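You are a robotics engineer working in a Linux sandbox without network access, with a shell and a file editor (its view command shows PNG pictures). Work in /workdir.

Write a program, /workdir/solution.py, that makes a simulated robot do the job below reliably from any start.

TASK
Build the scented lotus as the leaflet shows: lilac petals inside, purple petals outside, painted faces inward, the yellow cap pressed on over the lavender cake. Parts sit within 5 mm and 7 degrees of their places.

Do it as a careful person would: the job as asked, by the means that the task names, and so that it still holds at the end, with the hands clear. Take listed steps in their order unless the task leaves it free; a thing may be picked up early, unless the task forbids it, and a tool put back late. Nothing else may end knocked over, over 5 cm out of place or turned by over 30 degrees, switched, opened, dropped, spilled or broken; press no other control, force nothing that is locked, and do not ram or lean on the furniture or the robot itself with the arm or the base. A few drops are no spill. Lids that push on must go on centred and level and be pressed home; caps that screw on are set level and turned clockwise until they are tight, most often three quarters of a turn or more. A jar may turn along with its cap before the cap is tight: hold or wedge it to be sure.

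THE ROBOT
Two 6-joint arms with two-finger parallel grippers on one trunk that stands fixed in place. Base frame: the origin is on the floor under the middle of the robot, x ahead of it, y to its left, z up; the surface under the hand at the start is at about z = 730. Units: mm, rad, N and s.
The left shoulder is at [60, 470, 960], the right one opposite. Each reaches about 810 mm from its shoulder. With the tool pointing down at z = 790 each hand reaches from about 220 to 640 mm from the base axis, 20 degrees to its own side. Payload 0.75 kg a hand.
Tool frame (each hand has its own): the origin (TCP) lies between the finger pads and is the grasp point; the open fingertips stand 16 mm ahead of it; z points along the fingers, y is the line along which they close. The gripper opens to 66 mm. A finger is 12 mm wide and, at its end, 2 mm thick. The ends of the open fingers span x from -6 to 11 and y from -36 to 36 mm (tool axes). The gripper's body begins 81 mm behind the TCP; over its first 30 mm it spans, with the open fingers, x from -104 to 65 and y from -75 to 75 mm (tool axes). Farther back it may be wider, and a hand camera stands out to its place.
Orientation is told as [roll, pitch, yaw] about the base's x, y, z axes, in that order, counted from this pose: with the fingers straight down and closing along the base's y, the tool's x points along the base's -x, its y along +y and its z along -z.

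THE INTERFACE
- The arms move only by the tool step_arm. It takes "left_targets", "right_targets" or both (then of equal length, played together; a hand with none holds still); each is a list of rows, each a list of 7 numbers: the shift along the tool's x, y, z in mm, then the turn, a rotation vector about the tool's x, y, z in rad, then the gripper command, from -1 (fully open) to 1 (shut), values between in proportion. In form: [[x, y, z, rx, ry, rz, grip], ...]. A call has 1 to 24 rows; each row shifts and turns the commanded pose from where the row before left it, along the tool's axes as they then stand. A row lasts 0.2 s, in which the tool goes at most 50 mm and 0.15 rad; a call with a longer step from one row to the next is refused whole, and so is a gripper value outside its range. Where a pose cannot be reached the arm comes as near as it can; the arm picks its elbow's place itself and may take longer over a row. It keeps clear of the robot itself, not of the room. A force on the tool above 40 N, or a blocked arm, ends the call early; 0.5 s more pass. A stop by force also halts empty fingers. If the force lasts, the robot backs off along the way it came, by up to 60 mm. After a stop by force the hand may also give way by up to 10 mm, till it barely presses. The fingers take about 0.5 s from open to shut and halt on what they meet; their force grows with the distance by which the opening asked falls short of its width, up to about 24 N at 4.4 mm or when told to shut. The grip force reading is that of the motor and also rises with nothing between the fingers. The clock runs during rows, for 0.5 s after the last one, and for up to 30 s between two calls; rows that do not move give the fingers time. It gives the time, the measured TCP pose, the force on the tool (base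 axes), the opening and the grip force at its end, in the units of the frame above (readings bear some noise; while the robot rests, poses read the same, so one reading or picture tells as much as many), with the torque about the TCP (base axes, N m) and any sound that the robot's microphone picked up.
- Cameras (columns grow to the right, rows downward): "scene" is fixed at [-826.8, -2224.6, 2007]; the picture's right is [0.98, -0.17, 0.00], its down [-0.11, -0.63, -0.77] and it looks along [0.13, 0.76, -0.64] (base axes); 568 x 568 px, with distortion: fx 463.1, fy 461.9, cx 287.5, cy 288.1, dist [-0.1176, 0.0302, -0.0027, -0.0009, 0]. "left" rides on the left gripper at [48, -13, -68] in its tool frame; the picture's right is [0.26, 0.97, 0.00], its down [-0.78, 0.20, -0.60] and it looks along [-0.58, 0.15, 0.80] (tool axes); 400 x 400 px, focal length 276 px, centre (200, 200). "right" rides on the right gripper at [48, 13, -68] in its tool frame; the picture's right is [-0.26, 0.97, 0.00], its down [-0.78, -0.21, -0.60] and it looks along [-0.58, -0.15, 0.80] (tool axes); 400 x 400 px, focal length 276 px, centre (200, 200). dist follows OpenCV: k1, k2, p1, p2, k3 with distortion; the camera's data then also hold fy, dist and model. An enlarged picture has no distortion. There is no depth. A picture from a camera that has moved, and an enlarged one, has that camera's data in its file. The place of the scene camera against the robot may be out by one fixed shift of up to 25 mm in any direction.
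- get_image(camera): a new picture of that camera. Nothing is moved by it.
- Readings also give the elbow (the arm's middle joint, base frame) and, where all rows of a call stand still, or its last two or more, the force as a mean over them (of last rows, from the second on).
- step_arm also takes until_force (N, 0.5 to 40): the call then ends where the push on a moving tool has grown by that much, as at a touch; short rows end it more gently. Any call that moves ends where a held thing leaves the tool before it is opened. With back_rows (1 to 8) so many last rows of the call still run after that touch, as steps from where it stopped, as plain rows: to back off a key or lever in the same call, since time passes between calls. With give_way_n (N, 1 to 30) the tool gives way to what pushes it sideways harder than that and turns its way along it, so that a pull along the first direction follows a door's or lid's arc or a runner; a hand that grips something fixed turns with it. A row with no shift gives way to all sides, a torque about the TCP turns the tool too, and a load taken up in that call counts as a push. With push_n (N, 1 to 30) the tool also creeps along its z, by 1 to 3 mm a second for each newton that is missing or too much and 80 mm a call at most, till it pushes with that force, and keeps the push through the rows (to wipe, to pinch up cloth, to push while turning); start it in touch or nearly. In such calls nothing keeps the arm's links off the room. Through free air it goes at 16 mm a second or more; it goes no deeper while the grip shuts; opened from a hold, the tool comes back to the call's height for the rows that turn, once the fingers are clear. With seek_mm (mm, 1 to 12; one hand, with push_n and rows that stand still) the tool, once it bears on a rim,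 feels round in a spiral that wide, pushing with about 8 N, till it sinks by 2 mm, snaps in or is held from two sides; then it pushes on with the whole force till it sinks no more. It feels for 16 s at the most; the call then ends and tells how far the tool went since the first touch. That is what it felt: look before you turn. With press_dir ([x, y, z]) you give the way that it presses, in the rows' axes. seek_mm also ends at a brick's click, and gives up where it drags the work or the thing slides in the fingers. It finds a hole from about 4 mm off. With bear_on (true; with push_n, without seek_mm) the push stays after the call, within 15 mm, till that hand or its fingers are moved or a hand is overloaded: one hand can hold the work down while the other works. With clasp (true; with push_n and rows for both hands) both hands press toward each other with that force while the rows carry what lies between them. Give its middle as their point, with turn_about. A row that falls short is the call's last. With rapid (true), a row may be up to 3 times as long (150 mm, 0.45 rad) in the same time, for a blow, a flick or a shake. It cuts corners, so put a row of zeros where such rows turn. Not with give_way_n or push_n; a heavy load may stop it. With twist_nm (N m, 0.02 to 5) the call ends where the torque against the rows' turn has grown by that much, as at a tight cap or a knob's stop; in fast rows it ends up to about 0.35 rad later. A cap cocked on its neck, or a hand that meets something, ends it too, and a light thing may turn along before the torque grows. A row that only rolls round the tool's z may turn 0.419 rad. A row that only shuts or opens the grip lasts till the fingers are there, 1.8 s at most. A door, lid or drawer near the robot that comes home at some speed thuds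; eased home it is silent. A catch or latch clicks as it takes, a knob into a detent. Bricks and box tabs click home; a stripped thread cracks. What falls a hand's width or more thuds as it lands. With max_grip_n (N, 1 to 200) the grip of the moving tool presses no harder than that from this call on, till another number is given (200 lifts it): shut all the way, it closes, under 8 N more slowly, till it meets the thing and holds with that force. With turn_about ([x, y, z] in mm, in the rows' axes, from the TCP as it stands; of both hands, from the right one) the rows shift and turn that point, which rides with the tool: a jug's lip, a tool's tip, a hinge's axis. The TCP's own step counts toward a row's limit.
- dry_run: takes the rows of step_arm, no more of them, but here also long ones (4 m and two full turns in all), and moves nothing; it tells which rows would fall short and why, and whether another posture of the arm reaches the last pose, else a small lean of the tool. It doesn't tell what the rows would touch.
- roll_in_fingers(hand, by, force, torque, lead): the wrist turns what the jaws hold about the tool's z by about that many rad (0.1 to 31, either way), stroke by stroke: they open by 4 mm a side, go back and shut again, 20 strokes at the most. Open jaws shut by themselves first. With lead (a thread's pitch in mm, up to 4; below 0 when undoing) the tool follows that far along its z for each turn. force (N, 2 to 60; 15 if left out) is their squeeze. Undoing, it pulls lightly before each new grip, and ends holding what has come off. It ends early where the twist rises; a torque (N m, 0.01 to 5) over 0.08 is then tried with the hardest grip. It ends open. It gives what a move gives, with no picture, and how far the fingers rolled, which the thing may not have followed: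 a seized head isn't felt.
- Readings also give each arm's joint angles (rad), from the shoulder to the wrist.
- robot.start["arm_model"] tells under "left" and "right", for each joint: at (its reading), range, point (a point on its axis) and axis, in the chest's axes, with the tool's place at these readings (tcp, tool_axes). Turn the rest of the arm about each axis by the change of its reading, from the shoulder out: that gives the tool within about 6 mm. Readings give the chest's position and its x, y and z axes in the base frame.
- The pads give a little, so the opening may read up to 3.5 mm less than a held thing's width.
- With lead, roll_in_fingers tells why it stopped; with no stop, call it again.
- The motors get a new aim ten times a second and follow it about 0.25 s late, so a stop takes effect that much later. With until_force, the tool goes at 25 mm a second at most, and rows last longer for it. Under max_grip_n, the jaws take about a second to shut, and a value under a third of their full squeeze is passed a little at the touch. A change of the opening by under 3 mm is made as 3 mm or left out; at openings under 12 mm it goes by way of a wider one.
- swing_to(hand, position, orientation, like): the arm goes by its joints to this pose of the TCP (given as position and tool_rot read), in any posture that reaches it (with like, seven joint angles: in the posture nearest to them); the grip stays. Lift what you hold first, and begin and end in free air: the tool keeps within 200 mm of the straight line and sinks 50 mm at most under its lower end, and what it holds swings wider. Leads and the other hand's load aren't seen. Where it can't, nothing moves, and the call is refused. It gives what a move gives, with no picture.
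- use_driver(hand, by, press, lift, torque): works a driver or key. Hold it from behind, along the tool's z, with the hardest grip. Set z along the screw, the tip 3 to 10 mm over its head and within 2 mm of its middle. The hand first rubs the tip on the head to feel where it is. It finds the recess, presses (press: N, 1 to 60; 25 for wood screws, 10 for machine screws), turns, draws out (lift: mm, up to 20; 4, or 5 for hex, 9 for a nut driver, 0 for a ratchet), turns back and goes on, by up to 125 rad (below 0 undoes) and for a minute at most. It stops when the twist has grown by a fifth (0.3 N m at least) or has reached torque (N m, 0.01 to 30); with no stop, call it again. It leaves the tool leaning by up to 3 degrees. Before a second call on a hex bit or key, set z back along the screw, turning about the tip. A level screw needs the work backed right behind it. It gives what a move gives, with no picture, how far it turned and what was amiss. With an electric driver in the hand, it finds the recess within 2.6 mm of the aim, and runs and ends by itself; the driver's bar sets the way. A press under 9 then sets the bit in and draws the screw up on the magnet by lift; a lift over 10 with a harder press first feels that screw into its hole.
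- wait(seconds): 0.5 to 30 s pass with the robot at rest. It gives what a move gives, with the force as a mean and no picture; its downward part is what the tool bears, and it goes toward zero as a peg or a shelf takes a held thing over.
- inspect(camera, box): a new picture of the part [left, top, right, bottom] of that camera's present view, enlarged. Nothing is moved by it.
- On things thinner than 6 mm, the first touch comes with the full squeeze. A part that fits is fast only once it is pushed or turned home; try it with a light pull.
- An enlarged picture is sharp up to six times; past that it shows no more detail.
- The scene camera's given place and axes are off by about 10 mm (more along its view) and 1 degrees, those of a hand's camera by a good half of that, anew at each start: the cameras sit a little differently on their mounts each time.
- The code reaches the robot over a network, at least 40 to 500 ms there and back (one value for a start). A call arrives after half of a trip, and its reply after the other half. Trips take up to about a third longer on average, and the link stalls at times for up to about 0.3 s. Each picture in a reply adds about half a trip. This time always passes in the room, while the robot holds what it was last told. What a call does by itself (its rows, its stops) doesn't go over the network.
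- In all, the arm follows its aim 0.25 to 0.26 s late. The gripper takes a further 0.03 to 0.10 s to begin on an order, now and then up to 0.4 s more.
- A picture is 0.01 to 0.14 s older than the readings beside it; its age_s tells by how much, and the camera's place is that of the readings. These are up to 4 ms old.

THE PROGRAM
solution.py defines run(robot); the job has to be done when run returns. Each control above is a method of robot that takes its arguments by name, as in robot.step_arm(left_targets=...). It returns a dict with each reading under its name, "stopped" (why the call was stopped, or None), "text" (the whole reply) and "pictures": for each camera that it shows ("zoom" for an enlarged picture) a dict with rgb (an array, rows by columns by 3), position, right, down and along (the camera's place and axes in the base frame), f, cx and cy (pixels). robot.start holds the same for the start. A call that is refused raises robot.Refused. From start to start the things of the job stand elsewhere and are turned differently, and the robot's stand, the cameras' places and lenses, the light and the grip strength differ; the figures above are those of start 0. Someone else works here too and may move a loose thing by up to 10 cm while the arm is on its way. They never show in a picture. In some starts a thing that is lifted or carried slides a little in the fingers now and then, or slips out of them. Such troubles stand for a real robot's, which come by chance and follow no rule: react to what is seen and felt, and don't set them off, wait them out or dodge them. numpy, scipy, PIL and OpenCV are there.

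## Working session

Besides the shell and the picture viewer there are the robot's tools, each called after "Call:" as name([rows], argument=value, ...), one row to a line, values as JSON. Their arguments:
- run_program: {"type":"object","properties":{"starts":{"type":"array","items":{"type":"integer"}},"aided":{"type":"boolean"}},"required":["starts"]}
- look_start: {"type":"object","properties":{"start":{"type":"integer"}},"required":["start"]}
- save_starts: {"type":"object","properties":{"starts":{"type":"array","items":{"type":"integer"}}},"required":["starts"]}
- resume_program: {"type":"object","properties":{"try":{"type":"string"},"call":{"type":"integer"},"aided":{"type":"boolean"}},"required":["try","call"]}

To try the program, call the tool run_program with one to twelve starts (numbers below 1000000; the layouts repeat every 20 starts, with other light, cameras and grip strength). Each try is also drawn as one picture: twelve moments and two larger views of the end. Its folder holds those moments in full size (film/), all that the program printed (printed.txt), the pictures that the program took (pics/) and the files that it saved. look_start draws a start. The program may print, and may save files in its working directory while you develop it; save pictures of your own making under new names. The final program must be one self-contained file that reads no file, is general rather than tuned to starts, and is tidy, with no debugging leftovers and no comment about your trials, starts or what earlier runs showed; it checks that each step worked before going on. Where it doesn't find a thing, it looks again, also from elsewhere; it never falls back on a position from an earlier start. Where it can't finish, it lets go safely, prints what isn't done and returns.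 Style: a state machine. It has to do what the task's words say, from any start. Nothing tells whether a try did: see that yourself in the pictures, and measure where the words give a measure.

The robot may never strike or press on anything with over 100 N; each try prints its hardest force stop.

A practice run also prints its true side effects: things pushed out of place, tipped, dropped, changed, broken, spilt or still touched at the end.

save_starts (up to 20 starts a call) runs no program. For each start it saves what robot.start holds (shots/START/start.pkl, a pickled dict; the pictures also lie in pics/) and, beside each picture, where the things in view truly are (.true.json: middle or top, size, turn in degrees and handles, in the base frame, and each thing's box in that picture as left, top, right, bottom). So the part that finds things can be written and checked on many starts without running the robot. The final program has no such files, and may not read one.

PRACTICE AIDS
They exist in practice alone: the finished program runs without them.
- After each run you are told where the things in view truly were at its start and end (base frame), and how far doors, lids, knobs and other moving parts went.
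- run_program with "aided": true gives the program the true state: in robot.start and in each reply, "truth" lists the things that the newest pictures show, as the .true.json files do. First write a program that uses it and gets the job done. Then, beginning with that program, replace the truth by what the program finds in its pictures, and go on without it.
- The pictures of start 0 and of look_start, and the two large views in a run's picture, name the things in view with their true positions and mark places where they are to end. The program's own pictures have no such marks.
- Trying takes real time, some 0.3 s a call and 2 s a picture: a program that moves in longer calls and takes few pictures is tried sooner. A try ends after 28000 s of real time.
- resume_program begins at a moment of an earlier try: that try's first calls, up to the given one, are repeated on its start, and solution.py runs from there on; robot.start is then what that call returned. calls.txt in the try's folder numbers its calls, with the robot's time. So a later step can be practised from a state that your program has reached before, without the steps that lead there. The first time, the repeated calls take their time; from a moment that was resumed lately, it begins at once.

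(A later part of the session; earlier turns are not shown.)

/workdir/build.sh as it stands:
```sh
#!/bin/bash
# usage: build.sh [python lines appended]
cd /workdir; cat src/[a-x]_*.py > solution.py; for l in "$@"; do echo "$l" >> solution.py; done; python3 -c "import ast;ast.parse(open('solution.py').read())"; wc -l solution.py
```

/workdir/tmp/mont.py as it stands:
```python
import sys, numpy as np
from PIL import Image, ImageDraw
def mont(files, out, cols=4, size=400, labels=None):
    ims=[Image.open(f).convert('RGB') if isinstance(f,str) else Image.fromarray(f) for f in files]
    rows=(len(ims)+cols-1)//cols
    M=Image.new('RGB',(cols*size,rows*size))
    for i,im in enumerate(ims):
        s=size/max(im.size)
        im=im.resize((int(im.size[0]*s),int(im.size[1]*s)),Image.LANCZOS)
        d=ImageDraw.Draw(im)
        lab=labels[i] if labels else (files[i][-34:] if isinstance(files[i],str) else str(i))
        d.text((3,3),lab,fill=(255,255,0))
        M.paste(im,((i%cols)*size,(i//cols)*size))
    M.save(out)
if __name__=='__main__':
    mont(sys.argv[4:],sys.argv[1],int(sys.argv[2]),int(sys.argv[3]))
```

```bash
cd /workdir && sed -n 331,600p src/j_*.py; cat src/x_dbg.py; cat tmp/lib.py; cat tmp/sub.py
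```

```text
        arm, part, pose = self.arm, self.part, self.cell.pose(self.part)
        if not self.grasp.by_faces:
            tool = (squared(part.model, pose) if self.is_round else pose) @ turn(Z, self.grasp.take) @ self.grasp.grip
            tool = arm.nearest(tool, apply(tool, PAD))
            return tool @ shift(0, 0, -45), tool
        foot, tool = apply(pose, 10 * Z), pose @ self.grasp.grip
        if part.holder is not None:
            tool = about(foot, 0.6 * swing(pose[:3, 2], Z)) @ tool
        tool, over_tip = arm.nearest(tool, foot), apply(pose, (part.model.length + 20) * Z)
        return arm.nearest(shift(*over_tip - apply(tool, PAD)) @ tool, over_tip), tool

    def approach(self):
        part, cell = self.part, self.cell
        arm = self.engage(self.grasp.arm, self.grasp.opening)
        above = self.take_poses()[0]
        arm.go(arm.joints_for(arm.taking_in(above, cell.pose(part)[:3, 3]) if self.grasp.by_faces else above))
        if part.seat is not None:
            sight_base(arm, [arm.look()])
            return self.take
        if part.holder is not None:
            fit, seat = sight_stand(cell, [arm.look()], part)
            cell.holders[part.holder] = level_pose(fit.pose, cell.rig.level) if fit.match > 0.55 else cell.holders[part.holder]
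        else:
            fit, seat = sight_loose(cell, [arm.look(), arm.zoom(apply(part.place, part.model.points), 20)], part), np.eye(4)
        log("loose", fit.match, fit.count, gap(part.place, fit.pose @ seat) * [1, 1, 1, 57, 57, 57], apply(fit.pose @ seat, part.model.middle))
        if fit.match < 0.55:
            self.lose(part, part.place[:3, 3])
            raise Setback(f"the {part.model.name} is not where it was")
        part.place = fit.pose @ seat
        return self.take

    def take(self):
        arm, part, grasp = self.arm, self.part, self.grasp
        above, tool = self.take_poses()
        if np.linalg.norm(apply(above, PAD) - apply(arm.pose, PAD)) > 3:
            arm.slide(above, 8, PAD)
        arm.slide(tool, 10, PAD)
        arm.settle(tool, PAD, (2, 2, 2) if grasp.by_faces else (1.5, 1.5, 1.0))
        arm.shut(self.handling.squeeze)
        log("grip", arm.opening, self.cell.reading[arm.hand + "_grasp_force"])
        if not self.holding():
            raise Setback(f"the {part.model.name} is not between the fingers")
        pose = self.cell.pose(part)
        self.held = inverse(grasp.grip) if grasp.by_faces else inverse(arm.pose) @ pose @ turn(Z, grasp.take)
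        self.held[1, 3] = 0
        way_out = pose[:3, 2] if grasp.by_faces and part.holder is None else Z
        self.origin = pose, arm.pose, (part.place, part.holder, part.seat)
        arm.load, part.place, part.holder, part.seat = apply(self.held, part.model.points), None, None, None
        arm.slide(shift(*32 * way_out) @ arm.pose, 5, apply(self.held, 10 * Z))
        return self.carry

    def holding(self):
        return max(self.grasp.width - 5, 1.2) < self.grasp.arm.opening < self.grasp.width + 4

    # ----- putting it in

    def tool_over(self, height):
        """The tool pose at which the held part stands so high over its goal."""
        goal = self.goal
        target = lifted(goal.target, height) if goal.base is None else goal.target @ shift(0, 0, height)
        if self.is_round:
            planned = target @ turn(Z, self.grasp.put) @ self.grasp.grip @ self.held
            target = frame(rotation(swing(planned[:3, 2], target[:3, 2])) @ planned[:3, :3], target[:3, 3])
        return target @ inverse(self.held)

    def hover(self):
        return self.tool_over(self.handling.travel + 16)

    def offset(self):
        """The held part's pose against its goal."""
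        return inverse(self.goal.target) @ self.arm.pose @ self.held

    def carry(self):
        self.arm = arm = self.grasp.arm
        if self.goal.base is not None:
            self.goal.base = self.cell.base
        q = arm.joints_for(self.hover())
        path = None if q is None else arm.route(q)
        if path is None:
            return self.put_away
        arm.play(path)
        return self.align

    def measure(self, hidden=None):
        """Sights the held part and, in the same pictures, the base."""
        arm, model = self.arm, self.part.model
        foot = apply(arm.pose @ self.held, np.array([[x, y, z] for x in (-20, 20) for y in (-20, 20) for z in (-12, 28)]))
        views = [arm.look(), arm.zoom(foot)]
        held = sight_held(arm, views, model, self.held, hidden) if self.holding() else None
        if held is None:
            raise Setback(f"the {model.name} does not show in the hand")
        self.held, arm.load = held, apply(held, model.points)
        if self.goal.base is not None:
            self.goal.base = sight_base(arm, views, [(model, arm.pose @ held)])

    def align(self):
        self.measure()
        move = gap(self.arm.pose @ self.held, self.hover() @ self.held)
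        log("offset", self.offset()[:3, 3], move[3:] * 57)
        if self.arm.joints_for(self.tool_over(0)) is None:
            return self.put_away
        if np.linalg.norm(move[:3]) > 8 or np.linalg.norm(move[3:]) > rad(4):
            self.arm.slide(self.hover(), 5)
            return self.align
        return self.set_down if self.goal.base is None else self.enter

    def lower(self, *heights, force=0.0):
        """Takes the held part through these heights over its goal; tells the height that it has reached."""
        arm, target = self.arm, self.goal.target
        stops = [arm.pose, *(self.tool_over(height) for height in heights)]
        lines = [arm.line(a, b, 5.5) for a, b in zip(stops, stops[1:])]
        if None in lines:
            raise Setback(f"the {arm.hand} arm cannot reach the place of the {self.part.model.name}")
        arm.follow(sum(lines, []), force=-force * target[:3, 2], point=self.held[:3, 3])
        log("lower", heights[-1], force, self.offset()[:3, 3], target[:3, :3].T @ self.cell.reading[arm.hand + "_wrist_force"], arm.opening, self.cell.reading.get("heard"))
        return self.offset()[2, 3]

    def enter(self):
        travel = self.handling.travel
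        self.lower(travel + 10, travel + 4.5)
        self.arm.settle(self.tool_over(travel + 4.5), self.held[:3, 3], (1.2, 1.2, 3), 2)
        log("mouth", self.offset()[:3, 3])
        return self.back_off if self.lower(max(travel - 7, 0)) > travel - 2.5 else self.press

    def back_off(self):
        self.arm.slide(shift(*6 * self.goal.target[:3, 2]) @ self.arm.pose, 6)
        self.arm.slide(self.hover(), 6)
        return self.align if self.count(self.back_off) % 4 else self.put_away

    def press(self):
        model, handling = self.part.model, self.handling
        for force in range(0, handling.push + 1, 4):
            height = self.lower(-2 if handling.push else -0.5, force=force)
            if model is CAP and "snap" in self.cell.reading.get("heard", ""):
                break
            if height > handling.travel * 0.6 and force:
                return self.back_off
        if model is CUP:
            self.measure(self.cell.screen(extra=[(BASE, self.goal.base)]))
            log("pressed", self.offset()[:3, 3], self.offset()[:3, 2] * 57)
            if not is_home(model, self.offset()):
                return self.back_off
        return self.release

    def set_down(self):
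        self.lower(6, -1.5)
        return self.release

    def put_away(self):
        """Gets rid of a part that cannot be fitted as it is held, so that it can be taken anew."""
        cell, arm, part, (place, tool, _) = self.cell, self.grasp.arm, self.part, self.origin
        self.arm = arm
        if not self.is_round:
            room = arm.room(alone=True)
            costs = [(posture_cost(room, [arm.joints_for(goal.target @ shift(0, 0, z) @ inverse(self.held)) for z in (25, 40)]) +
                      3 * np.allclose(goal.seat, self.goal.seat), goal) for goal in parking_goals(cell, part)]
            cost, self.goal = min(costs, key=lambda entry: entry[0], default=(np.inf, self.goal))
            if cost == np.inf:
                raise Setback(f"no socket can take the {part.model.name}")
            return self.carry
        tool = lifted(tool, apply(place, part.model.points)[:, 2].min() - apply(tool, arm.load)[:, 2].min())
        arm.go(arm.joints_for(lifted(tool, 30)))
        arm.slide(tool, 4)
        self.goal = Goal(tool @ self.held)
        return self.release

    def release(self):
        arm, part, goal = self.arm, self.part, self.goal
        arm.relax()
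        arm.set_opening(min(arm.opening + (11 if self.grasp.by_faces else 7), WIDE_OPEN))
        arm.load = self.held = None
        part.place, part.seat = (goal.seat, None) if goal.base is None else (None, goal.seat)
        way_out = 90 * goal.target[:3, 2] if self.grasp.by_faces else 40 * Z if self.is_round else -50 * arm.pose[:3, 2]
        arm.slide(shift(*way_out) @ arm.pose, 10, PAD)
        return self.choose

    # ----- checking

    def check(self):
        """Looks at a part in its seat from the side; one that twice does not seem home is taken anew."""
        cell, part, model = self.cell, self.part, self.part.model
        pose, again = cell.pose(part), self.count(self.check) % 2 == 0
        points = apply(pose, model.points[model.points[:, 2] > self.handling.travel])
        for arm in self.arm, self.arm.other:
            sides = arm.vantages(points, cell.screen([part]), (50, 40, 62), (220, 280) if self.is_round else (280, 340))
            sides = [side for side in sides if self.is_round or abs(direction(*side[:2]) @ pose[:3, 0]) > 0.45]
            if self.engage(arm).face(points.mean(0), sides[3 * again:]) is not None:
                break
        views = [arm.look(), arm.zoom(np.vstack([points, pose[:3, 3]]))]
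        fit, error = sight_seated(cell, views, part, sight_base(arm, views))
        part.fitted = fit.match > 0.5 and is_home(model, error)
        if again and not part.fitted:
            if fit.match > 0.5:
                part.seat = part.seat @ error
            else:
                self.lose(part, pose[:3, 3])
            raise Setback(f"the {model.name} does not sit home")
        return self.choose

    def review(self):
        """Looks at the whole flower from both sides; what does not plainly sit home is checked closely."""
        cell, doubtful = self.cell, self.cell.parts[2:]
        outline = np.vstack([apply(cell.pose(part), part.model.points) for part in cell.parts])
        for skip, arm in product((1, 2), cell.arms.values()):
            sides = arm.vantages(outline, cell.screen(cell.parts), (58, 48), (400, 350))
            if doubtful and self.engage(arm).face(outline.mean(0), sides[skip:]) is not None:
                views = [arm.look(), arm.zoom(outline)]
                base = sight_base(arm, views)
                for part in list(doubtful):
                    fit, error = sight_seated(cell, views, part, base)
                    if fit.match > 0.55 and fit.count > 60 and is_home(part.model, error):
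                        doubtful.remove(part)
        for part in doubtful:
            part.fitted = False
        self.reviewed = True
        return self.choose

    # ----- setbacks and the end

    def recover(self):
        """Backs the acting arm out, after sorting out whether it still holds its part."""
        arm, part = self.arm, self.part
        if self.held is not None and not self.holding():
            at = (self.grasp.arm.pose @ self.held)[:3, 3]
            self.grasp.arm.load = self.held = None
            if self.goal.base is not None and np.linalg.norm(at - self.goal.target[:3, 3]) < self.handling.travel:
                part.seat = self.goal.seat
            elif np.linalg.norm(at - self.origin[0][:3, 3]) < 18:
                part.place, part.holder, part.seat = self.origin[2]
            else:
                self.lose(part, at)
        if arm is not None:
            arm.anchor()
            way_out = -70 * arm.pose[:3, 2]
            if arm.load is not None:
                way_out = 30 * ((arm.pose @ self.held)[:3, 2] if self.grasp.by_faces else Z)
            elif arm.opening < WIDE_OPEN - 3:
                arm.set_opening(min(arm.opening + 12, WIDE_OPEN))
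            if arm.room()(arm.q) < 50:
                arm.follow(arm.line(arm.pose, shift(*way_out) @ arm.pose, 8, PAD) or [arm.q])
        return self.choose

    def give_up(self):
        """Puts down what is in the hand before the job is broken off."""
        self.trouble = "broken off"
        return self.stop if self.held is None else self.put_away

    def stop(self):
        cell = self.cell
        undone = [part.model.name for part in cell.parts if not part.fitted]
        for arm in cell.arms.values():
            try:
                if arm.load is not None:
                    arm.lay_down()
                self.rest(arm)
            except Setback as setback:
                print(f"The {arm.hand} arm is not clear: {setback}")
        print("Not done, not built in: " + ", ".join(undone) if undone else "The lotus is built.")


def run(robot):
    Job(robot).run()
import pickle as _pk, time as _tm
class Recorder:
    def __init__(s,r): s.r=r; s.start=r.start; s.Refused=r.Refused; s.log=[('start',{},s.strip(r.start))]
    def strip(s,x):
        x=dict(x)
        if 'pictures' in x: x['pictures']={k:{a:b for a,b in v.items() if a!='rgb'} for k,v in x['pictures'].items()}
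        return x
    def __getattr__(s,n):
        def f(**k):
            try: x=getattr(s.r,n)(**k)
            except s.Refused as e: s.log.append((n,k,{'refused':str(e)})); raise
            s.log.append((n,k,s.strip(x))); return x
        return f
np.set_printoptions(precision=1,suppress=True,linewidth=200)
LINES=[]; SNAP={}; G={}
def _f(x):
    if isinstance(x,(float,np.floating)): return f'{x:.2f}'
    if isinstance(x,tuple): return '('+' '.join(map(_f,x))+')'
    return str(x)
def log(*a):
    rec,job=G['rec'],G['job']; n=len(rec.log)-1
    if a[0]=='STATE':
        keep={k:v for k,v in job.__dict__.items() if k!='shots'}; r=job.cell.robot; rd=job.cell.reading; job.cell.robot=None; job.cell.reading=rec.strip(rd)
        SNAP[n,a[1]]=_pk.dumps(_plain(keep)); job.cell.robot=r; job.cell.reading=rd
        a=('==',a[1],job.part.model.name if job.part else '',f"t={job.cell.reading['time']:.0f}")
    LINES.append(f'{n} '+' '.join(map(_f,a)))
_MODELS={m.name:m for m in (CUP,CAKE,CAP,LILAC,PURPLE)}; _MODELS.update(Base=BASE,Holder=HOLDER)
def _plain(x,memo=None):
    memo={} if memo is None else memo
    if isinstance(x,(Petal,Round)): return ('@model',x.name)
    if x is BASE or x is HOLDER: return ('@model',type(x).__name__)
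    if isinstance(x,Counter): return x
    if isinstance(x,dict): return {_plain(k,memo):_plain(v,memo) for k,v in x.items()}
    if isinstance(x,(list,tuple)): return type(x)(_plain(v,memo) for v in x)
    if type(x).__name__ in ('Cell','Arm','Rig','Part','Grasp','Stroke','Goal'):
        if id(x) in memo: return ('@ref',memo[id(x)])
        k=memo[id(x)]=len(memo); return ('@obj',type(x).__name__,k,_plain(x.__dict__,memo))
    return x
def _alive(x,memo):
    if isinstance(x,tuple) and x and isinstance(x[0],str):
        if x[0]=='@model': return _MODELS[x[1]]
        if x[0]=='@ref': return memo[x[1]]
        if x[0]=='@obj':
            o=memo[x[2]]=object.__new__(globals()[x[1]]); o.__dict__.update(_alive(x[3],memo)); return o
    if isinstance(x,Counter): return x
    if isinstance(x,dict): return {_alive(k,memo):_alive(v,memo) for k,v in x.items()}
    if isinstance(x,(list,tuple)): return type(x)(_alive(v,memo) for v in x)
    return x
PULL=False; RESUME=None
MOVES=[]
_follow=Arm.follow
def _logged(a,path,*x,**k):
    q0,c0,s0=a.q,a.command,a.strain; _follow(a,path,*x,**k)
    MOVES.append(dict(n=len(G['rec'].log)-1,hand=a.hand,q0=q0,c0=c0,s0=s0,path=np.array(path),c1=a.command,q1=a.q,s1=a.strain,state=list(SNAP)[-1][1],trim=a.trim.copy(),load=a.load is not None))
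Arm.follow=_logged
def run(robot):
    rec=Recorder(robot); job=Job(rec); G.update(rec=rec,job=job)
    try:
        if RESUME:
            import base64,zlib
            job.__dict__.update(_alive(_pk.loads(zlib.decompress(base64.b64decode(RESUME[1]))),{})); job.cell.robot=rec; job.shots=[]
            job.calibrate=getattr(job,RESUME[0])
        job.run()
    except Exception:
        import traceback; traceback.print_exc(); LINES.append(traceback.format_exc())
    finally:
        _pk.dump(rec.log,open('log.pkl','wb')); _pk.dump(MOVES,open('moves.pkl','wb')); _pk.dump(SNAP,open('snap.pkl','wb')); open('trace.txt','w').write('\n'.join(LINES)+'\n')
        print('last:',LINES[-1][-200:],'built',len(job.cell.built()))
import pickle,sys,glob,json,os
sys.path.insert(0,'/workdir/tmp')
from mont import mont
for n in sorted(glob.glob('/workdir/src/[a-w]_*.py')): exec(compile(open(n).read(),n,'exec'))
np.set_printoptions(precision=2,suppress=True,linewidth=200)
def load(run):
    L=pickle.load(open(f'/workdir/runs/{run}/log.pkl','rb'))
    F=sorted([f for f in glob.glob(f'/workdir/runs/{run}/pics/*.png') if not os.path.basename(f).startswith('000_')],key=lambda f:int(os.path.basename(f).split('_')[0])); k=0
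    for i,(n,a,r) in enumerate(L):
        for cam,P in r.get('pictures',{}).items():
            if i==0: P['file']=f'/workdir/runs/{run}/pics/000_{cam}.png'
            elif k<len(F): P['file']=F[k]; k+=1
    return L
def pic(run,L,i,cam=None):
    P=L[i][2]['pictures']; cam=cam or list(P)[0]; P=dict(P[cam])
    P['rgb']=cv2.imread(P['file'])[...,::-1].copy(); return P
def draw(view,items,z=2,gain=1.3):
    im=cv2.resize(np.clip(view.rgb*gain,0,255).astype(np.uint8),None,fx=z,fy=z,interpolation=cv2.INTER_CUBIC)
    for k,(model,pose) in enumerate(items):
        P=apply(pose,model if isinstance(model,np.ndarray) else model.edges(apply(inverse(pose),view.eye))[:,:3])
        for u in (view.project(P)+.5)*z-.5:
            if abs(u).max()<5000: cv2.circle(im,tuple((u*16).astype(int)),20,[(255,0,0),(0,255,255),(255,255,0)][k%3],-1,cv2.LINE_AA,4)
    return im
class FakeRobot:
    class Refused(Exception): pass
    def __init__(s,start): s.start=start
def truths(s):
    out={}
    for f in glob.glob(f'/workdir/shots/{s}/pics/*.true.json'):
        d=json.load(open(f)); d=d if isinstance(d,list) else d.get('things',d)
        for x in d: out[(x['name'],tuple(x.get('centre',x.get('top',()))))]=x
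    return list(out.values())
def reading_at(L,i):
    while 'left_position' not in L[i][2]: i-=1
    return L[i][2]
def cell_at(L,rig,i):
    c=Cell(FakeRobot(reading_at(L,i))); c.rig.__dict__.update(rig); return c
def idx(L,num):
    return [i for i,(n,a,r) in enumerate(L) if i and any(int(os.path.basename(P['file']).split('_')[0])==num for P in r.get('pictures',{}).values())][0]
def view_at(run,L,rig,i):
    c=cell_at(L,rig,i); a=c.arms[L[i][1]['camera']]; return a,a.view(pic(run,L,i))
def p6(T): return np.r_[T[:3,3],rotation_vector(T[:3,:3])*57.3]
def texts(run,a,b):
    L=load(run); base={'stopped','text','time','pictures','chest position','chest axes','taken','truth'}
    for i in range(a,min(b,len(L))):
        r=L[i][2]; x={k:v for k,v in r.items() if k not in base and not k.startswith(('left','right')) and 'times;' not in k}
        extra=[l for l in r.get('text','').split('\n') if not l.startswith(('left','right','time','chest','taken')) and 'nlarged' not in l]
        if x or r.get('stopped') or extra: print(i,L[i][0],r.get('stopped'),x,extra)
def show(run,nums,out='tmp/m.png',cols=4,size=400):
    F=[f for n in nums for f in sorted(glob.glob(f'/workdir/runs/{run}/pics/{n:03d}_*.png'))]
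    mont(F,out,cols,size,[os.path.basename(f) for f in F])
def show(run,nums,out='tmp/m.png',cols=4,size=400):
    L=load(run); F=[(n,P['file']) for n in nums for P in L[n][2].get('pictures',{}).values()]
    mont([f for _,f in F],out,cols,size,[str(n) for n,_ in F])
exec(open('/workdir/src/x_dbg.py').read().split('PULL=False')[0].replace('def log(','def _log(').replace('precision=1','precision=2'))
def log(*a):
    if VERB: print(*map(_f,a))
VERB=False
def job_at(run,i,L=None):
    S=pickle.load(open(f'/workdir/runs/{run}/snap.pkl','rb')); k=[k for k in S if k[0]<i][-1]
    j=object.__new__(Job); j.__dict__.update(_alive(pickle.loads(S[k]),{})); j.cell.reading=reading_at(L or load(run),i); return j
def job_view(run,L,j,i): return j.cell.arms[L[i][1]['camera']].view(pic(run,L,i))
def survey_views(run):
    L=load(run); S=pickle.load(open(f'/workdir/runs/{run}/snap.pkl','rb')); K=list(S); b=K[2][0] if len(K)>2 else len(L)-1
    j=job_at(run,K[1][0]+1,L); vs=[]
    for i in range(1,b+1):
        if L[i][0]=='get_image': j.cell.reading=reading_at(L,i); vs.append(job_view(run,L,j,i))
    T={}
    for i in range(b+1):
        for t in L[i][2].get('truth',[]): T[t['name'],tuple(np.round(np.array(t['centre'])/8))]=t
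    return j,vs,list(T.values())
def sub(f,*pairs):
    f='/workdir/src/'+f; s=open(f).read()
    for a,b in pairs:
        assert s.count(a)==1,(f,a,s.count(a))
        s=s.replace(a,b)
    open(f,'w').write(s)
def cut(f,start,end,new):
    f='/workdir/src/'+f; s=open(f).read(); assert s.count(start)==1,(start,s.count(start)); a=s.index(start); b=s.index(end,a+1) if end else len(s)
    open(f,'w').write(s[:a]+new+s[b:])
```

```bash
cd /workdir && ./build.sh && ls runs | tail -5; cat tmp/tr.py; cat tmp/t.py; cat tmp/t4.py
```

```text
2263 solution.py
020_start104
021_start109
021_start111
021_start112
021_start14
exec(open('/workdir/tmp/lib.py').read())
run,name=sys.argv[1],sys.argv[2]; a,b=int(sys.argv[3]),int(sys.argv[4])
L=load(run)
for i in range(a,min(b,len(L))):
    r=L[i][2]; T=[t for t in r.get('truth',[]) if name in t['name']]
    if r.get('pictures') or r.get('heard') or r.get('stopped'): print(i,L[i][0],r.get('heard',''),r.get('stopped') or '',[(t.get('centre'),t.get('yaw'),t.get('tilt')) for t in T])
exec(open('tmp/lib.py').read())
np.set_printoptions(precision=0)
for run in sorted(glob.glob('runs/019*')):
    run=run[5:]; j,vs,T=survey_views(run); grid=floor_grid(j.cell.base[:3,3]-[70,0,0],(260,620)); out=[]
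    for m,n in ((CUP,'cup'),(CAKE,'cake'),(CAP,'cap')):
        t=[t for t in T if n in t['name']][0]
        def log(*a): out.append(' '.join(f'{np.linalg.norm((p-t["centre"])[:2]):.0f}:{s:.2f}' for p,s in a[2:]))
        round_candidates(vs,m,grid)
    print(run,*out,sep=' | ')
j,vs,T=survey_views('019_start107'); grid=floor_grid(j.cell.base[:3,3],(320,620))
np.set_printoptions(precision=2)
for m,p,s in petal_candidates(vs,grid):
    if m is PURPLE:
        seen=showing(vs,m,p); f=Fit(seen,m,p,[8,8,2,.06,.06,.3],[5,4,3,2,1.5,1],contrast=3); print(p6(p),round(s,2),len(seen),round(f.match,2),p6(f.pose))
exec(open('tmp/lib.py').read())
ims=[]
for run in ('019_start109','019_start111','019_start112'):
    j,vs,T=survey_views(run); b=j.cell.base[:3,3]
    g=np.mgrid[1100:100:-3,900:-900:-3].transpose(1,2,0); P=np.dstack([g,np.full(g.shape[:2],730.)])
    st=np.array([np.where(v.shows(P)[...,None]&(apply(inverse(v.pose),P)[...,2:]>50),sample(v.rgb,v.project(P)),np.nan) for v in vs])
    im=np.nan_to_num(np.nanmedian(st,0)).astype(np.uint8).copy()
    for y in range(-800,900,100): cv2.putText(im,str(y),(int((900-y)/3)-10,325),0,.3,(255,255,0)); cv2.line(im,((900-y)//3,0),((900-y)//3,315),(255,255,255),1) if y in(600,700,-600) else 0
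    for x in range(200,1100,100): cv2.putText(im,str(x),(0,int((1100-x)/3)+3),0,.3,(255,255,0))
    cv2.putText(im,run+str(b.round()),(30,12),0,.4,(0,255,255))
    ims.append(cv2.resize(im,None,fx=1.4,fy=1.4))
cv2.imwrite('tmp/m.png',np.vstack(ims)[...,::-1])
```

Call:
run_program(starts=[109,14,111,112])

```text
start 109: the program ran to its end; ended at 1240 s after 497 calls; force stops 0; side effects: none; picture: runs/022_start109/film.png
truly, at the start (base frame, mm): scent cup middle [399.0, 386.0, 752.0], turned 84.0 degrees; lavender cake middle [495.0, 474.0, 745.0], turned -6.0 degrees; lilac petal middle [358.0, 255.0, 810.0], turned -90.0 degrees; lilac petal middle [418.0, 292.0, 810.0], turned -90.0 degrees; lilac petal middle [478.0, 329.0, 810.0], turned -90.0 degrees; lilac petal middle [538.0, 366.0, 810.0], turned -90.0 degrees; lilac petal middle [598.0, 403.0, 810.0], turned -90.0 degrees; purple petal middle [351.0, -195.0, 825.0], turned -90.0 degrees; purple petal middle [411.0, -232.0, 825.0], turned -90.0 degrees; purple petal middle [471.0, -269.0, 825.0], turned -90.0 degrees; purple petal middle [531.0, -306.0, 825.0], turned -90.0 degrees; purple petal middle [591.0, -343.0, 825.0], turned -90.0 degrees; flower heart cap middle [450.0, -136.0, 754.0], turned 36.0 degrees; grey craft board middle [480.0, 30.0, 744.0], turned -90.0 degrees; lotus base middle [515.0, 30.0, 764.0], turned -90.0 degrees
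truly, at the end (base frame, mm): scent cup middle [515.0, 31.0, 776.0], turned 121.0 degrees; lavender cake middle [556.0, 229.0, 754.0], turned -90.0 degrees; lilac petal middle [360.0, 255.0, 810.0], turned -90.0 degrees; lilac petal middle [420.0, 292.0, 810.0], turned -90.0 degrees; lilac petal middle [480.0, 329.0, 810.0], turned -90.0 degrees; lilac petal middle [540.0, 366.0, 810.0], turned -90.0 degrees; purple petal middle [348.0, -195.0, 825.0], turned -90.0 degrees; purple petal middle [408.0, -232.0, 825.0], turned -90.0 degrees; purple petal middle [468.0, -269.0, 825.0], turned -90.0 degrees; purple petal middle [528.0, -306.0, 825.0], turned -90.0 degrees; purple petal middle [588.0, -343.0, 825.0], turned -90.0 degrees; flower heart cap middle [450.0, -136.0, 754.0], turned 36.0 degrees
Setback: the left arm was stopped: stopped in row 7 (left hand): the held thing left the tool; the commanded pose is no None
Not done, not built in: lavender cake, yellow cap, lilac petal, lilac petal, lilac petal, lilac petal, lilac petal, purple petal, purple petal, purple petal, purple petal, purple petal
last: 496 == stop lavender cake t=1235 built 1

start 14: the program ran to its end; ended at 810 s after 437 calls; force stops 0; side effects: none; picture: runs/022_start14/film.png
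truly, at the start (base frame, mm): scent cup middle [525.0, 261.0, 752.0], turned 78.0 degrees; lavender cake middle [730.0, 375.0, 745.0], turned 96.0 degrees; lilac petal middle [408.0, 255.0, 810.0], turned -90.0 degrees; lilac petal middle [468.0, 292.0, 810.0], turned -90.0 degrees; lilac petal middle [528.0, 329.0, 810.0], turned -90.0 degrees; lilac petal middle [588.0, 366.0, 810.0], turned -90.0 degrees; lilac petal middle [648.0, 403.0, 810.0], turned -90.0 degrees; purple petal middle [401.0, -195.0, 825.0], turned -90.0 degrees; purple petal middle [461.0, -232.0, 825.0], turned -90.0 degrees; purple petal middle [521.0, -269.0, 825.0], turned -90.0 degrees; purple petal middle [581.0, -306.0, 825.0], turned -90.0 degrees; purple petal middle [641.0, -343.0, 825.0], turned -90.0 degrees; flower heart cap middle [589.0, -140.0, 754.0], turned -51.0 degrees; grey craft board middle [530.0, 30.0, 744.0], turned -90.0 degrees; lotus base middle [565.0, 30.0, 764.0], turned -90.0 degrees
truly, at the end (base frame, mm): scent cup middle [566.0, 30.0, 776.0], turned 95.0 degrees; lilac petal middle [409.0, 255.0, 810.0], turned -90.0 degrees; lilac petal middle [469.0, 292.0, 810.0], turned -90.0 degrees; lilac petal middle [529.0, 329.0, 810.0], turned -90.0 degrees; lilac petal middle [539.0, 139.0, 770.0], turned 2.0 degrees; purple petal middle [398.0, -195.0, 825.0], turned -90.0 degrees; purple petal middle [458.0, -232.0, 825.0], turned -90.0 degrees; purple petal middle [518.0, -269.0, 825.0], turned -90.0 degrees; purple petal middle [578.0, -306.0, 825.0], turned -90.0 degrees; purple petal middle [638.0, -343.0, 825.0], turned -90.0 degrees; flower heart cap middle [566.0, 30.0, 798.0], turned -2.0 degrees
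Setback: the left arm was stopped: stopped in row 12 (left hand): the held thing left the tool; the commanded pose is n None
Setback: the lilac petal is not between the fingers None
Setback: the lilac petal is not between the fingers None
Setback: the lilac petal is not between the fingers None
Setback: the lilac petal is not between the fingers None
Setback: the lilac petal is not between the fingers None
Setback: the lilac petal is not between the fingers None
Setback: the lilac petal is not between the fingers None
Setback: the lilac petal is not between the fingers None
Setback: the lilac petal is not between the fingers None
Setback: the lilac petal is not between the fingers None
Setback: the lilac petal is not between the fingers None
Setback: the lilac petal is not between the fingers None
Setback: the lilac petal is not between the fingers None
Setback: the lilac petal is not between the fingers None
Setback: the lilac petal is not between the fingers None
Setback: the lilac petal is not between the fingers None
Not done, not built in: lilac petal, lilac petal, lilac petal, lilac petal, lilac petal, purple petal, purple petal, purple petal, purple petal, purple petal
last: 435 == stop lilac petal t=801 built 3

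start 111: the program ran to its end; ended at 1340 s after 628 calls; force stops 0; side effects: none; picture: runs/022_start111/film.png
truly, at the start (base frame, mm): scent cup middle [347.0, 142.0, 752.0], turned -92.0 degrees; lavender cake middle [419.0, 289.0, 754.0], turned -6.0 degrees; lilac petal middle [358.0, 305.0, 810.0], turned -90.0 degrees; lilac petal middle [418.0, 342.0, 810.0], turned -90.0 degrees; lilac petal middle [478.0, 379.0, 810.0], turned -90.0 degrees; lilac petal middle [537.0, 416.0, 810.0], turned -90.0 degrees; lilac petal middle [598.0, 453.0, 810.0], turned -90.0 degrees; purple petal middle [351.0, -145.0, 825.0], turned -90.0 degrees; purple petal middle [411.0, -182.0, 825.0], turned -90.0 degrees; purple petal middle [471.0, -219.0, 825.0], turned -90.0 degrees; purple petal middle [531.0, -256.0, 825.0], turned -90.0 degrees; purple petal middle [591.0, -293.0, 825.0], turned -90.0 degrees; flower heart cap middle [582.0, -189.0, 754.0], turned 171.0 degrees; grey craft board middle [480.0, 80.0, 744.0], turned -90.0 degrees; lotus base middle [515.0, 80.0, 764.0], turned -90.0 degrees; scented lotus leaflet middle [797.0, 140.0, 863.0], turned -98.0 degrees
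truly, at the end (base frame, mm): scent cup middle [516.0, 76.0, 776.0], turned 58.0 degrees; lilac petal middle [472.0, 109.0, 833.0], turned 54.0 degrees; lilac petal middle [471.0, 45.0, 833.0], turned 126.0 degrees; lilac petal middle [533.0, 25.0, 833.0], turned -162.0 degrees; lilac petal middle [571.0, 77.0, 833.0], turned -90.0 degrees; lilac petal middle [533.0, 129.0, 833.0], turned -18.0 degrees; purple petal middle [402.0, 76.0, 835.0], turned 90.0 degrees; purple petal middle [481.0, 185.0, 835.0], turned 18.0 degrees; purple petal middle [608.0, 143.0, 836.0], turned -54.0 degrees; purple petal middle [608.0, 10.0, 835.0], turned -126.0 degrees; purple petal middle [482.0, -32.0, 836.0], turned 163.0 degrees; flower heart cap middle [516.0, 76.0, 798.0], turned -95.0 degrees
The lotus is built.
last: 626 == stop purple petal t=1331 built 13

start 112: the program ran to its end; ended at 1389 s after 686 calls; force stops 0; side effects: none; picture: runs/022_start112/film.png
truly, at the start (base frame, mm): scent cup middle [485.0, 452.0, 749.0], turned 17.0 degrees; lavender cake middle [498.0, 228.0, 754.0], turned -152.0 degrees; lilac petal middle [308.0, 255.0, 810.0], turned -90.0 degrees; lilac petal middle [368.0, 292.0, 810.0], turned -90.0 degrees; lilac petal middle [428.0, 329.0, 810.0], turned -90.0 degrees; lilac petal middle [488.0, 366.0, 810.0], turned -90.0 degrees; lilac petal middle [548.0, 403.0, 810.0], turned -90.0 degrees; purple petal middle [301.0, -195.0, 825.0], turned -90.0 degrees; purple petal middle [361.0, -232.0, 825.0], turned -90.0 degrees; purple petal middle [421.0, -269.0, 825.0], turned -90.0 degrees; purple petal middle [481.0, -306.0, 825.0], turned -90.0 degrees; purple petal middle [541.0, -343.0, 825.0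], turned -90.0 degrees; flower heart cap middle [449.0, -197.0, 754.0], turned 68.0 degrees; lotus base middle [465.0, 30.0, 764.0], turned -90.0 degrees; grey craft board middle [430.0, 30.0, 744.0], turned -90.0 degrees; scented lotus leaflet middle [764.0, 43.0, 863.0], turned -85.0 degrees
truly, at the end (base frame, mm): scent cup middle [466.0, 25.0, 776.0], turned -146.0 degrees; lilac petal middle [421.0, 57.0, 833.0], turned 54.0 degrees; lilac petal middle [421.0, -7.0, 833.0], turned 126.0 degrees; lilac petal middle [483.0, -27.0, 833.0], turned -162.0 degrees; lilac petal middle [520.0, 25.0, 833.0], turned -90.0 degrees; lilac petal middle [482.0, 77.0, 833.0], turned -18.0 degrees; purple petal middle [352.0, 25.0, 835.0], turned 90.0 degrees; purple petal middle [430.0, 133.0, 835.0], turned 18.0 degrees; purple petal middle [558.0, 91.0, 836.0], turned -54.0 degrees; purple petal middle [558.0, -41.0, 835.0], turned -126.0 degrees; purple petal middle [430.0, -83.0, 835.0], turned 162.0 degrees; flower heart cap middle [466.0, 25.0, 798.0], turned -70.0 degrees
Setback: the left arm cannot reach along its line None
Setback: the left arm finds no free way None
Setback: the left arm finds no free way None
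Setback: the left arm finds no free way None
Setback: the lavender cake is not where it was None
The lotus is built.
last: 685 == stop purple petal t=1383 built 13
```

```bash
cd /workdir && grep -n -B25 -A40 SETBACK runs/022_start109/trace.txt | cut -c1-260 | head -120
```

```text
215-358 posture (0.72 0.79 233 [ 1. -0.  0.]) (0.72 0.79 232 [1. 0. 0.]) (0.72 0.79 233 [ 1. -0.  0.]) (0.72 0.78 230 [-1. -0. -0.]) (0.72 0.78 227 [-1.  0. -0.]) (0.72 0.78 229 [-1. -0. -0.])
216-358 examined [551.9 231.2 756.9] [ 1. -0.  0.] [553.3 230.5 755.3]
217-358 == plan lavender cake t=883
218-358 grasp left [1. 0. 0.] 0.00 0.00 0.73 48 [569.4 228.8 756. ]
219-358 == approach lavender cake t=883
220-363 loose 0.77 284 [ 2.  -0.4  1.  -0.  -0.6 -0.3] [553.9 230.8 758.1]
221-363 == take lavender cake t=896
222-366 grip 29.40 5.50
223-367 == carry lavender cake t=909
224-369 == align lavender cake t=918
225-371 held 0.69 229 [-0.1 -0.1  0.8  0.  -0.1 -0.4]
226-371 offset [-36.2  -0.7  -0.8] [-0.1  0.4 -0.6]
227-371 == set_down lavender cake t=918
228-372 lower -1.50 0.00 [0.6 2.4 2.4] [-6.3 -2.8  6.3] 29.80 None
229-372 == release lavender cake t=923
230-375 == choose lavender cake t=929
231-375 == examine lavender cake t=929
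232-385 posture (0.72 0.80 230 [1. 0. 0.]) (0.72 0.80 229 [-1.  0. -0.]) (0.72 0.80 228 [-1. -0. -0.]) (0.72 0.80 232 [ 1. -0.  0.]) (0.72 0.79 228 [-1. -0. -0.]) (0.72 0.79 229 [1. 0. 0.])
233-385 examined [551.  226.4 756.9] [1. 0. 0.] [551.4 226.  754.9]
234-385 == plan lavender cake t=949
235-385 grasp left [-1.  0. -0.] 180.01 180.01 0.73 48 [569.4 228.8 756. ]
236-385 == approach lavender cake t=949
237-391 loose 0.75 274 [ 1.1  0.1  1.7 -0.   1.1 -0.1] [552.  226.5 758.2]
238-391 == take lavender cake t=970
239-398 grip 28.80 2.80
240:400 SETBACK the left arm was stopped: stopped in row 7 (left hand): the held thing left the tool; the commanded pose is now the measured one
241-400 == recover lavender cake t=991
242-403 == choose lavender cake t=998
243-403 == look_near lavender cake t=998
244-413 found lavender cake (0.83 [552.3 221.4 756.1])
245-413 parts (lav [552. 221. 741.] 0) (yel [ 445. -131.  741.] 0) (lil [354. 254. 743.] 1) (lil [414. 291. 743.] -3) (lil [473. 329. 743.] -1) (lil [596. 402. 742.] 5) (lil [535. 366. 742.] 0) (pur [ 414. -232.  745.] -1) (pur [ 596. -343.  744.] -1) (pur [ 4
246-413 == choose lavender cake t=1022
247-413 == examine lavender cake t=1022
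248-421 posture (0.74 0.80 230 [1. 0. 0.]) (0.74 0.80 232 [ 1. -0.  0.]) (0.74 0.80 232 [ 1. -0.  0.]) (0.74 0.79 229 [-1. -0. -0.]) (0.74 0.79 228 [-1.  0. -0.]) (0.74 0.79 229 [-1. -0. -0.])
249-421 examined [551.9 222.  756.2] [1. 0. 0.] [552.4 221.1 755.4]
250-421 == plan lavender cake t=1041
251-421 grasp left [-1.  0. -0.] 210.02 180.01 0.80 48 [569.4 228.8 756. ]
252-421 == approach lavender cake t=1041
253-427 loose 0.76 274 [ 1.5 -0.2  2.  -0.   1.  -0.7] [553.3 221.5 758. ]
254-427 == take lavender cake t=1062
255-431 grip 29.80 4.90
256-432 == carry lavender cake t=1076
257-434 == align lavender cake t=1085
258-436 held 0.74 234 [ 0.5 -0.2  0.1  0.   0.3  0.2]
259-436 offset [-35.4   1.1   1.1] [-0.1 -0.7  0.2]
260-436 == set_down lavender cake t=1085
261-437 lower -1.50 0.00 [-0.1 -1.4  0.8] [-6.6  0.9  1.8] 29.80 None
262-437 == release lavender cake t=1090
263-440 == choose lavender cake t=1096
264-440 == examine lavender cake t=1096
265-448 posture (0.71 0.79 234 [1. 0. 0.]) (0.71 0.79 233 [1. 0. 0.]) (0.71 0.79 231 [1. 0. 0.]) (0.72 0.78 227 [-1.  0. -0.]) (0.72 0.78 229 [-1. -0. -0.]) (0.71 0.77 229 [-1. -0. -0.])
266-448 examined [552.2 231.4 756.6] [1. 0. 0.] [553.8 230.5 755.2]
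267-448 == plan lavender cake t=1109
268-448 grasp left [-1.  0. -0.] 180.01 180.01 0.75 48 [569.4 228.8 756. ]
269-448 == approach lavender cake t=1109
270-454 loose 0.77 276 [ 1.4  0.   0.6 -0.   1.3 -0.3] [553.6 231.3 756.9]
271-454 == take lavender cake t=1129
272-458 grip 29.40 5.90
273-459 == carry lavender cake t=1144
274-461 == align lavender cake t=1153
275-463 held 0.75 229 [ 1.2 -0.  -0.1  0.   0.4 -0.2]
276-463 offset [-33.1   1.6   0.6] [ 0.2 -0.7 -0.3]
277-463 == set_down lavender cake t=1153
278-464 lower -1.50 0.00 [-0.4  0.8 -1.9] [-6.  -0.4  0.9] 29.80 None
279-464 == release lavender cake t=1158
280-467 == choose lavender cake t=1164
```

View /workdir/runs/022_start109/film.png

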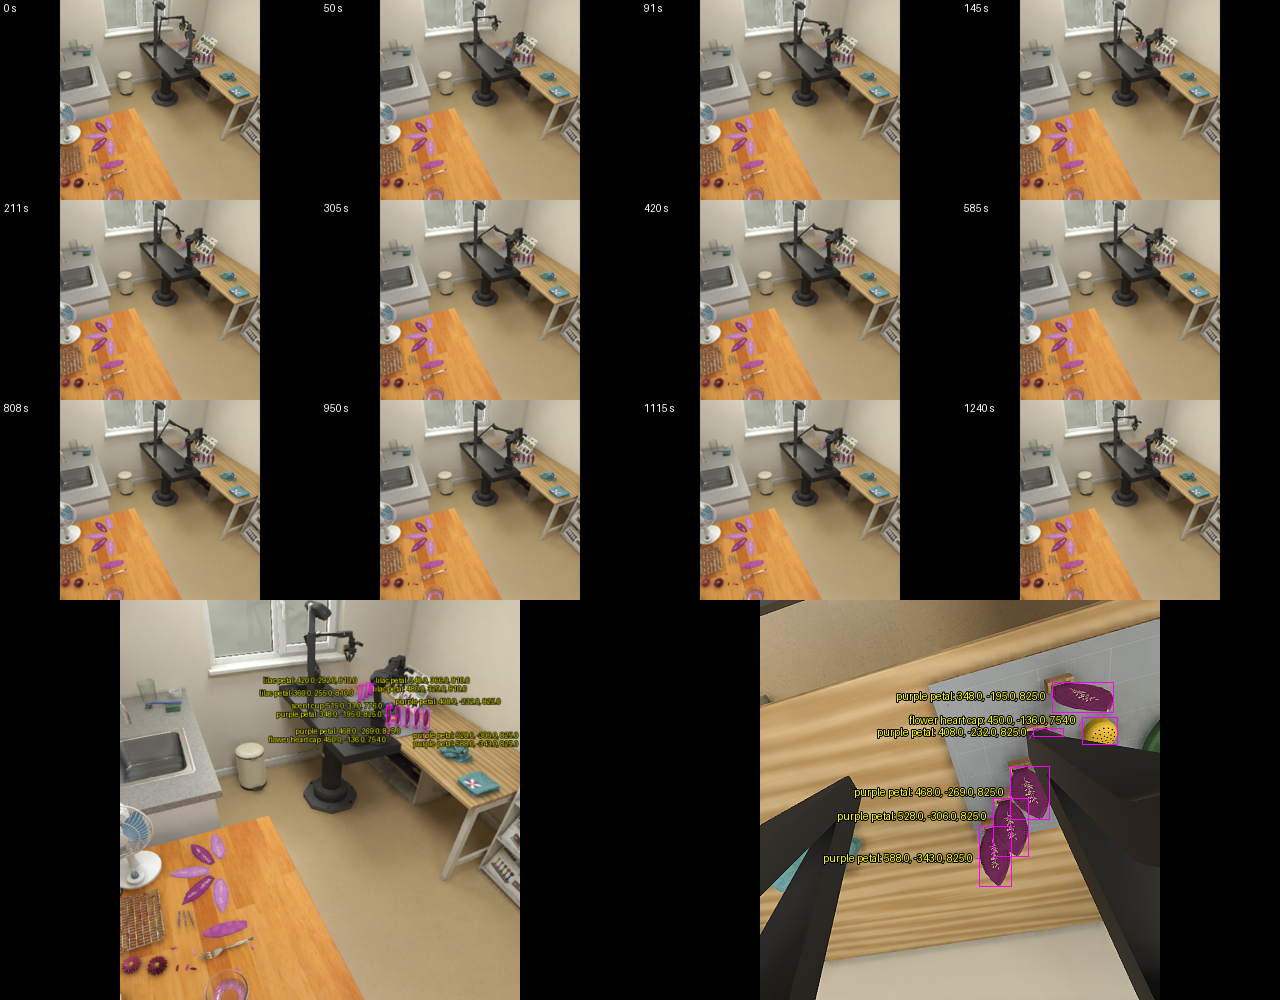

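```bash
cd /workdir && grep -E "examined|grasp|loose|grip |lower" runs/022_start109/trace.txt | cut -c1-160 | head -40; echo; grep -B22 -A25 SETBACK runs/022_start14/trace.txt | cut -c1-230 | head -75
```

```text
57 examined [398.4 384.  752.2] [0. 0. 1.] [393.8 380.  774.8]
57 grasp left [ 0.3  0.  -0.9] 260.02 220.02 0.97 60 [513.6  29.4 765. ]
63 loose 0.82 512 [-1.1 -1.3 -0.6  0.2 -0.1 -0. ] [397.3 382.6 751.6]
67 grip 41.00 14.00
72 lower 15.10 0.00 [-0.6 -0.9 13.4] [ 6.4 11.   1.2] 41.00 None
74 lower 3.60 0.00 [ 1.6 -1.1  4.5] [ 3.3 10.9  5.1] 41.00 None
75 lower -2 0 [-2.4 -3.6  2.6] [-1.2 -0.7  2.3] 40.60 None
76 lower -2 4 [ 0.3 -0.8 -2.6] [ -5.7 -13.1   7.8] 40.60 None
93 examined [493.3 472.7 748.1] [0.1 1.  0. ] [492.4 473.2 750.3]
93 grasp left [-1.  0. -0.] 60.00 180.01 1.86 48 [569.4 228.8 756. ]
99 loose 0.78 276 [-0.5  0.   1.1 -0.6  0.  -1.1] [493.1 472.7 749. ]
102 grip 29.40 5.30
108 lower -1.50 0.00 [-1.8 -1.2 -0.5] [-5.5  0.2  0.8] 29.40 None
119 examined [555.1 231.6 755.6] [ 1. -0.  0.] [555.1 230.7 754.3]
119 grasp left [1. 0. 0.] 30.00 0.00 0.87 48 [569.4 228.8 756. ]
124 loose 0.75 284 [-0.4 -0.3  1.3 -0.  -0.4  0.4] [554.8 231.4 757. ]
127 grip 29.80 4.20
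133 lower -1.50 0.00 [-0.6  1.7 -0.8] [-5.5  1.8 -2.6] 29.80 None
146 examined [553.9 226.5 756.7] [1. 0. 0.] [553.5 225.5 756.3]
146 grasp left [-1.  0. -0.] 210.02 180.01 0.75 48 [569.4 228.8 756. ]
152 loose 0.76 276 [ 1.1  0.3  1.5 -0.   1.1  0.1] [555.  226.8 757.9]
158 grip 29.40 5.70
164 lower -1.50 0.00 [ 0.8 -0.2  0.1] [-5.8 -0.6  3. ] 29.80 None
175 examined [553.9 229.3 755.5] [1. 0. 0.] [554.  228.5 754.8]
175 grasp left [1. 0. 0.] 30.00 0.00 0.87 48 [569.4 228.8 756. ]
180 loose 0.75 280 [ 0.8 -0.6  2.1  0.  -0.5 -0.1] [554.7 228.7 757.8]
183 grip 29.80 4.00
189 lower -1.50 0.00 [ 0.1 -0.5  0.4] [-6.6 -2.8  4.4] 29.80 None
201 examined [553.4 229.7 754.2] [1. 0. 0.] [553.7 228.6 754.2]
201 grasp left [-1.  0. -0.] 210.02 180.01 0.99 48 [569.4 228.8 756. ]
207 loose 0.76 276 [ 0.5 -1.1  3.8 -0.   1.1 -0.3] [553.9 228.5 757.7]
209 grip 29.40 5.50
215 lower -1.50 0.00 [-0.6  1.  -2.1] [-5.6 -1.4  2.5] 29.40 None
226 examined [555.6 228.3 756.6] [ 1. -0.  0.] [556.6 227.6 754.6]
226 grasp left [1. 0. 0.] 0.00 0.00 0.75 48 [569.4 228.8 756. ]
231 loose 0.77 284 [ 1.4 -0.1  0.2 -0.  -0.5  0.2] [557.  228.2 757. ]
235 grip 29.40 5.60
241 lower -1.50 0.00 [-1.1 -0.1  4. ] [-7.4 -4.8 10.3] 29.40 None
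253 examined [548.8 228.8 756.9] [1. 0. 0.] [549.6 227.7 755.7]
253 grasp left [-1.  0. -0.] 180.01 180.01 0.73 48 [569.4 228.8 756. ]

7 calib left 0.69 [560.6  24.8 744.9]
10 calib left 0.69 [568.4  34.8 741.2]
13 calib left 0.70 [566.7  36.  739.5]
18 calib right 0.73 [567.8  26.9 739.5]
22 calib right 0.74 [560.4  31.  737.5]
26 calib right 0.73 [560.5  33.8 740.1]
27 == survey  t=50
46 found scent cup (0.86 [524.5 259.7 754.7]) (0.30 [ 732.3 -102.   754.7])
46 found lavender cake (0.51 [718.8 372.3 754.7])
46 found yellow cap (0.94 [ 585.2 -134.   754.7])
46 parts (sce [525. 260. 742.] 0) (lav [719. 372. 740.] 0) (yel [ 585. -134.  740.] 0) (lil [645. 408. 742.] 2) (lil [401. 260. 743.] 1) (lil [521. 333. 742.] -1) (lil [462. 296. 742.] 0) (lil [581. 370. 742.] -1) (pur [ 646. -339
46 == choose  t=85
46 == examine scent cup t=85
55 posture (0.85 0.33 540 [-0.  0.  1.]) (0.85 0.33 537 [-0.  0.  1.]) (0.85 0.33 539 [-0.  0.  1.]) (0.85 0.33 542 [-0.  0.  1.]) (0.85 0.33 536 [-0.  0.  1.]) (0.85 0.33 536 [-0.  0.  1.])
55 examined [522.4 263.7 751.1] [-0.  0.  1.] [519.9 258.8 772. ]
55 == plan scent cup t=105
55 grasp left [ 0.5  0.  -0.9] 100.01 290.02 2.61 60 [561.5  33.3 763.7]
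55 == approach scent cup t=105
60 loose 0.80 498 [-1.   0.5 -0.4  0.6  0.2 -0. ] [521.4 264.  750.7]
60 == take scent cup t=115
62 grip 39.80 13.90
63 == carry scent cup t=123
65 SETBACK the left arm was stopped: stopped in row 12 (left hand): the held thing left the tool; the commanded pose is now the measured one
65 == recover scent cup t=128
67 == choose scent cup t=131
67 == look_near scent cup t=131
76 found scent cup (0.83 [535.5 195.1 762.3])
76 parts (sce [535. 195. 749.] 0) (lav [719. 372. 740.] 0) (yel [ 585. -134.  740.] 0) (lil [645. 408. 742.] 2) (lil [401. 260. 743.] 1) (lil [521. 333. 742.] -1) (lil [462. 296. 742.] 0) (lil [581. 370. 742.] -1) (pur [ 646. -339
76 == choose scent cup t=151
76 == examine scent cup t=151
84 posture (0.84 0.33 537 [0. 0. 1.]) (0.84 0.33 538 [0. 0. 1.]) (0.84 0.33 539 [-0.  0.  1.]) (0.84 0.33 538 [-0.  0.  1.]) (0.84 0.33 548 [-0.  0.  1.]) (0.81 0.32 544 [ 0. -0.  1.])
84 examined [535.5 194.8 750.1] [0. 0. 1.] [531.7 193.3 772.7]
84 == plan scent cup t=167
84 grasp left [ 0.5  0.  -0.9] 240.02 290.02 1.85 60 [561.5  33.3 763.7]
84 == approach scent cup t=167
90 loose 0.79 508 [-0.8 -1.8  0.4 -0.6  0.   0. ] [534.7 193.2 750.4]
90 == take scent cup t=184
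93 grip 40.00 13.50
94 == carry scent cup t=194
95 == align scent cup t=198
97 held 0.61 354 [ 0.5  0.1 -1.2  0.9  0.6 -0.4]
97 base left 0.75 569 [ 0.1 -0.3 -1.3  0.1  0.1 -0. ]
97 offset [-0.6  2.3 27.8] [-0.2 -0.8  0.2]
97 == enter scent cup t=198
98 lower 15.10 0.00 [-0.1  0.6 14.6] [ 2.5 -1.   2.7] 40.00 None
98 mouth [-0.1  0.6 14.6]
99 lower 3.60 0.00 [-0.2 -1.6  4.5] [ 1.5 -1.3  2.6] 40.00 None
99 == press scent cup t=202
--
225 offset [-0.4 -2.1 19.3] [0.5 0.1 0.1]
225 == enter yellow cap t=454
226 lower 10.50 0.00 [-0.1  0.4  9.4] [-10.7 -10.1   1.9] 45.50 None
228 mouth [-1.5 -1.6  5.6]
229 lower 0 0.00 [ 0.9  0.7 -0.2] [-0.7 -1.4  3.1] 45.50 None
229 == press yellow cap t=460
230 lower -2 0 [1.3 0.2 0.4] [13.2 14.1 -3.1] 45.50 None
231 lower -2 4 [-0.2  0.5  0.4] [ -6.9 -10.4   5.2] 45.50 None
232 lower -2 8 [-0.7  0.4 -1. ] [-5.8 -7.2 10.9] 45.50 None
233 lower -2 12 [ 0.6  0.4 -1.7] [ 6.5  6.5 13.4] 45.50 snap
233 == release yellow cap t=466
236 == choose yellow cap t=471
236 == check yellow cap t=471
241 base right 0.72 983 [ 0.4 -1.  -0.2  0.   0.  -0.1]
241 seated yellow cap 0.82 232 [ 0.8  1.1  0.3  0.9 -0.8  0. ]
241 == choose yellow cap t=476
241 == plan lilac petal t=476
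241 grasp left [ 0.   0.1 -1. ] 0.00 0.00 0.39 34 [531.   55.7 769.1]
241 == approach lilac petal t=476
246 base left 0.70 728 [ 0.5 -0.8 -0.5 -0.1 -0.3 -0. ]
246 == take lilac petal t=490
253 grip 0.00 24.70
253 SETBACK the lilac petal is not between the fingers
253 == recover lilac petal t=504
256 == choose lilac petal t=509
256 == plan lilac petal t=509
```

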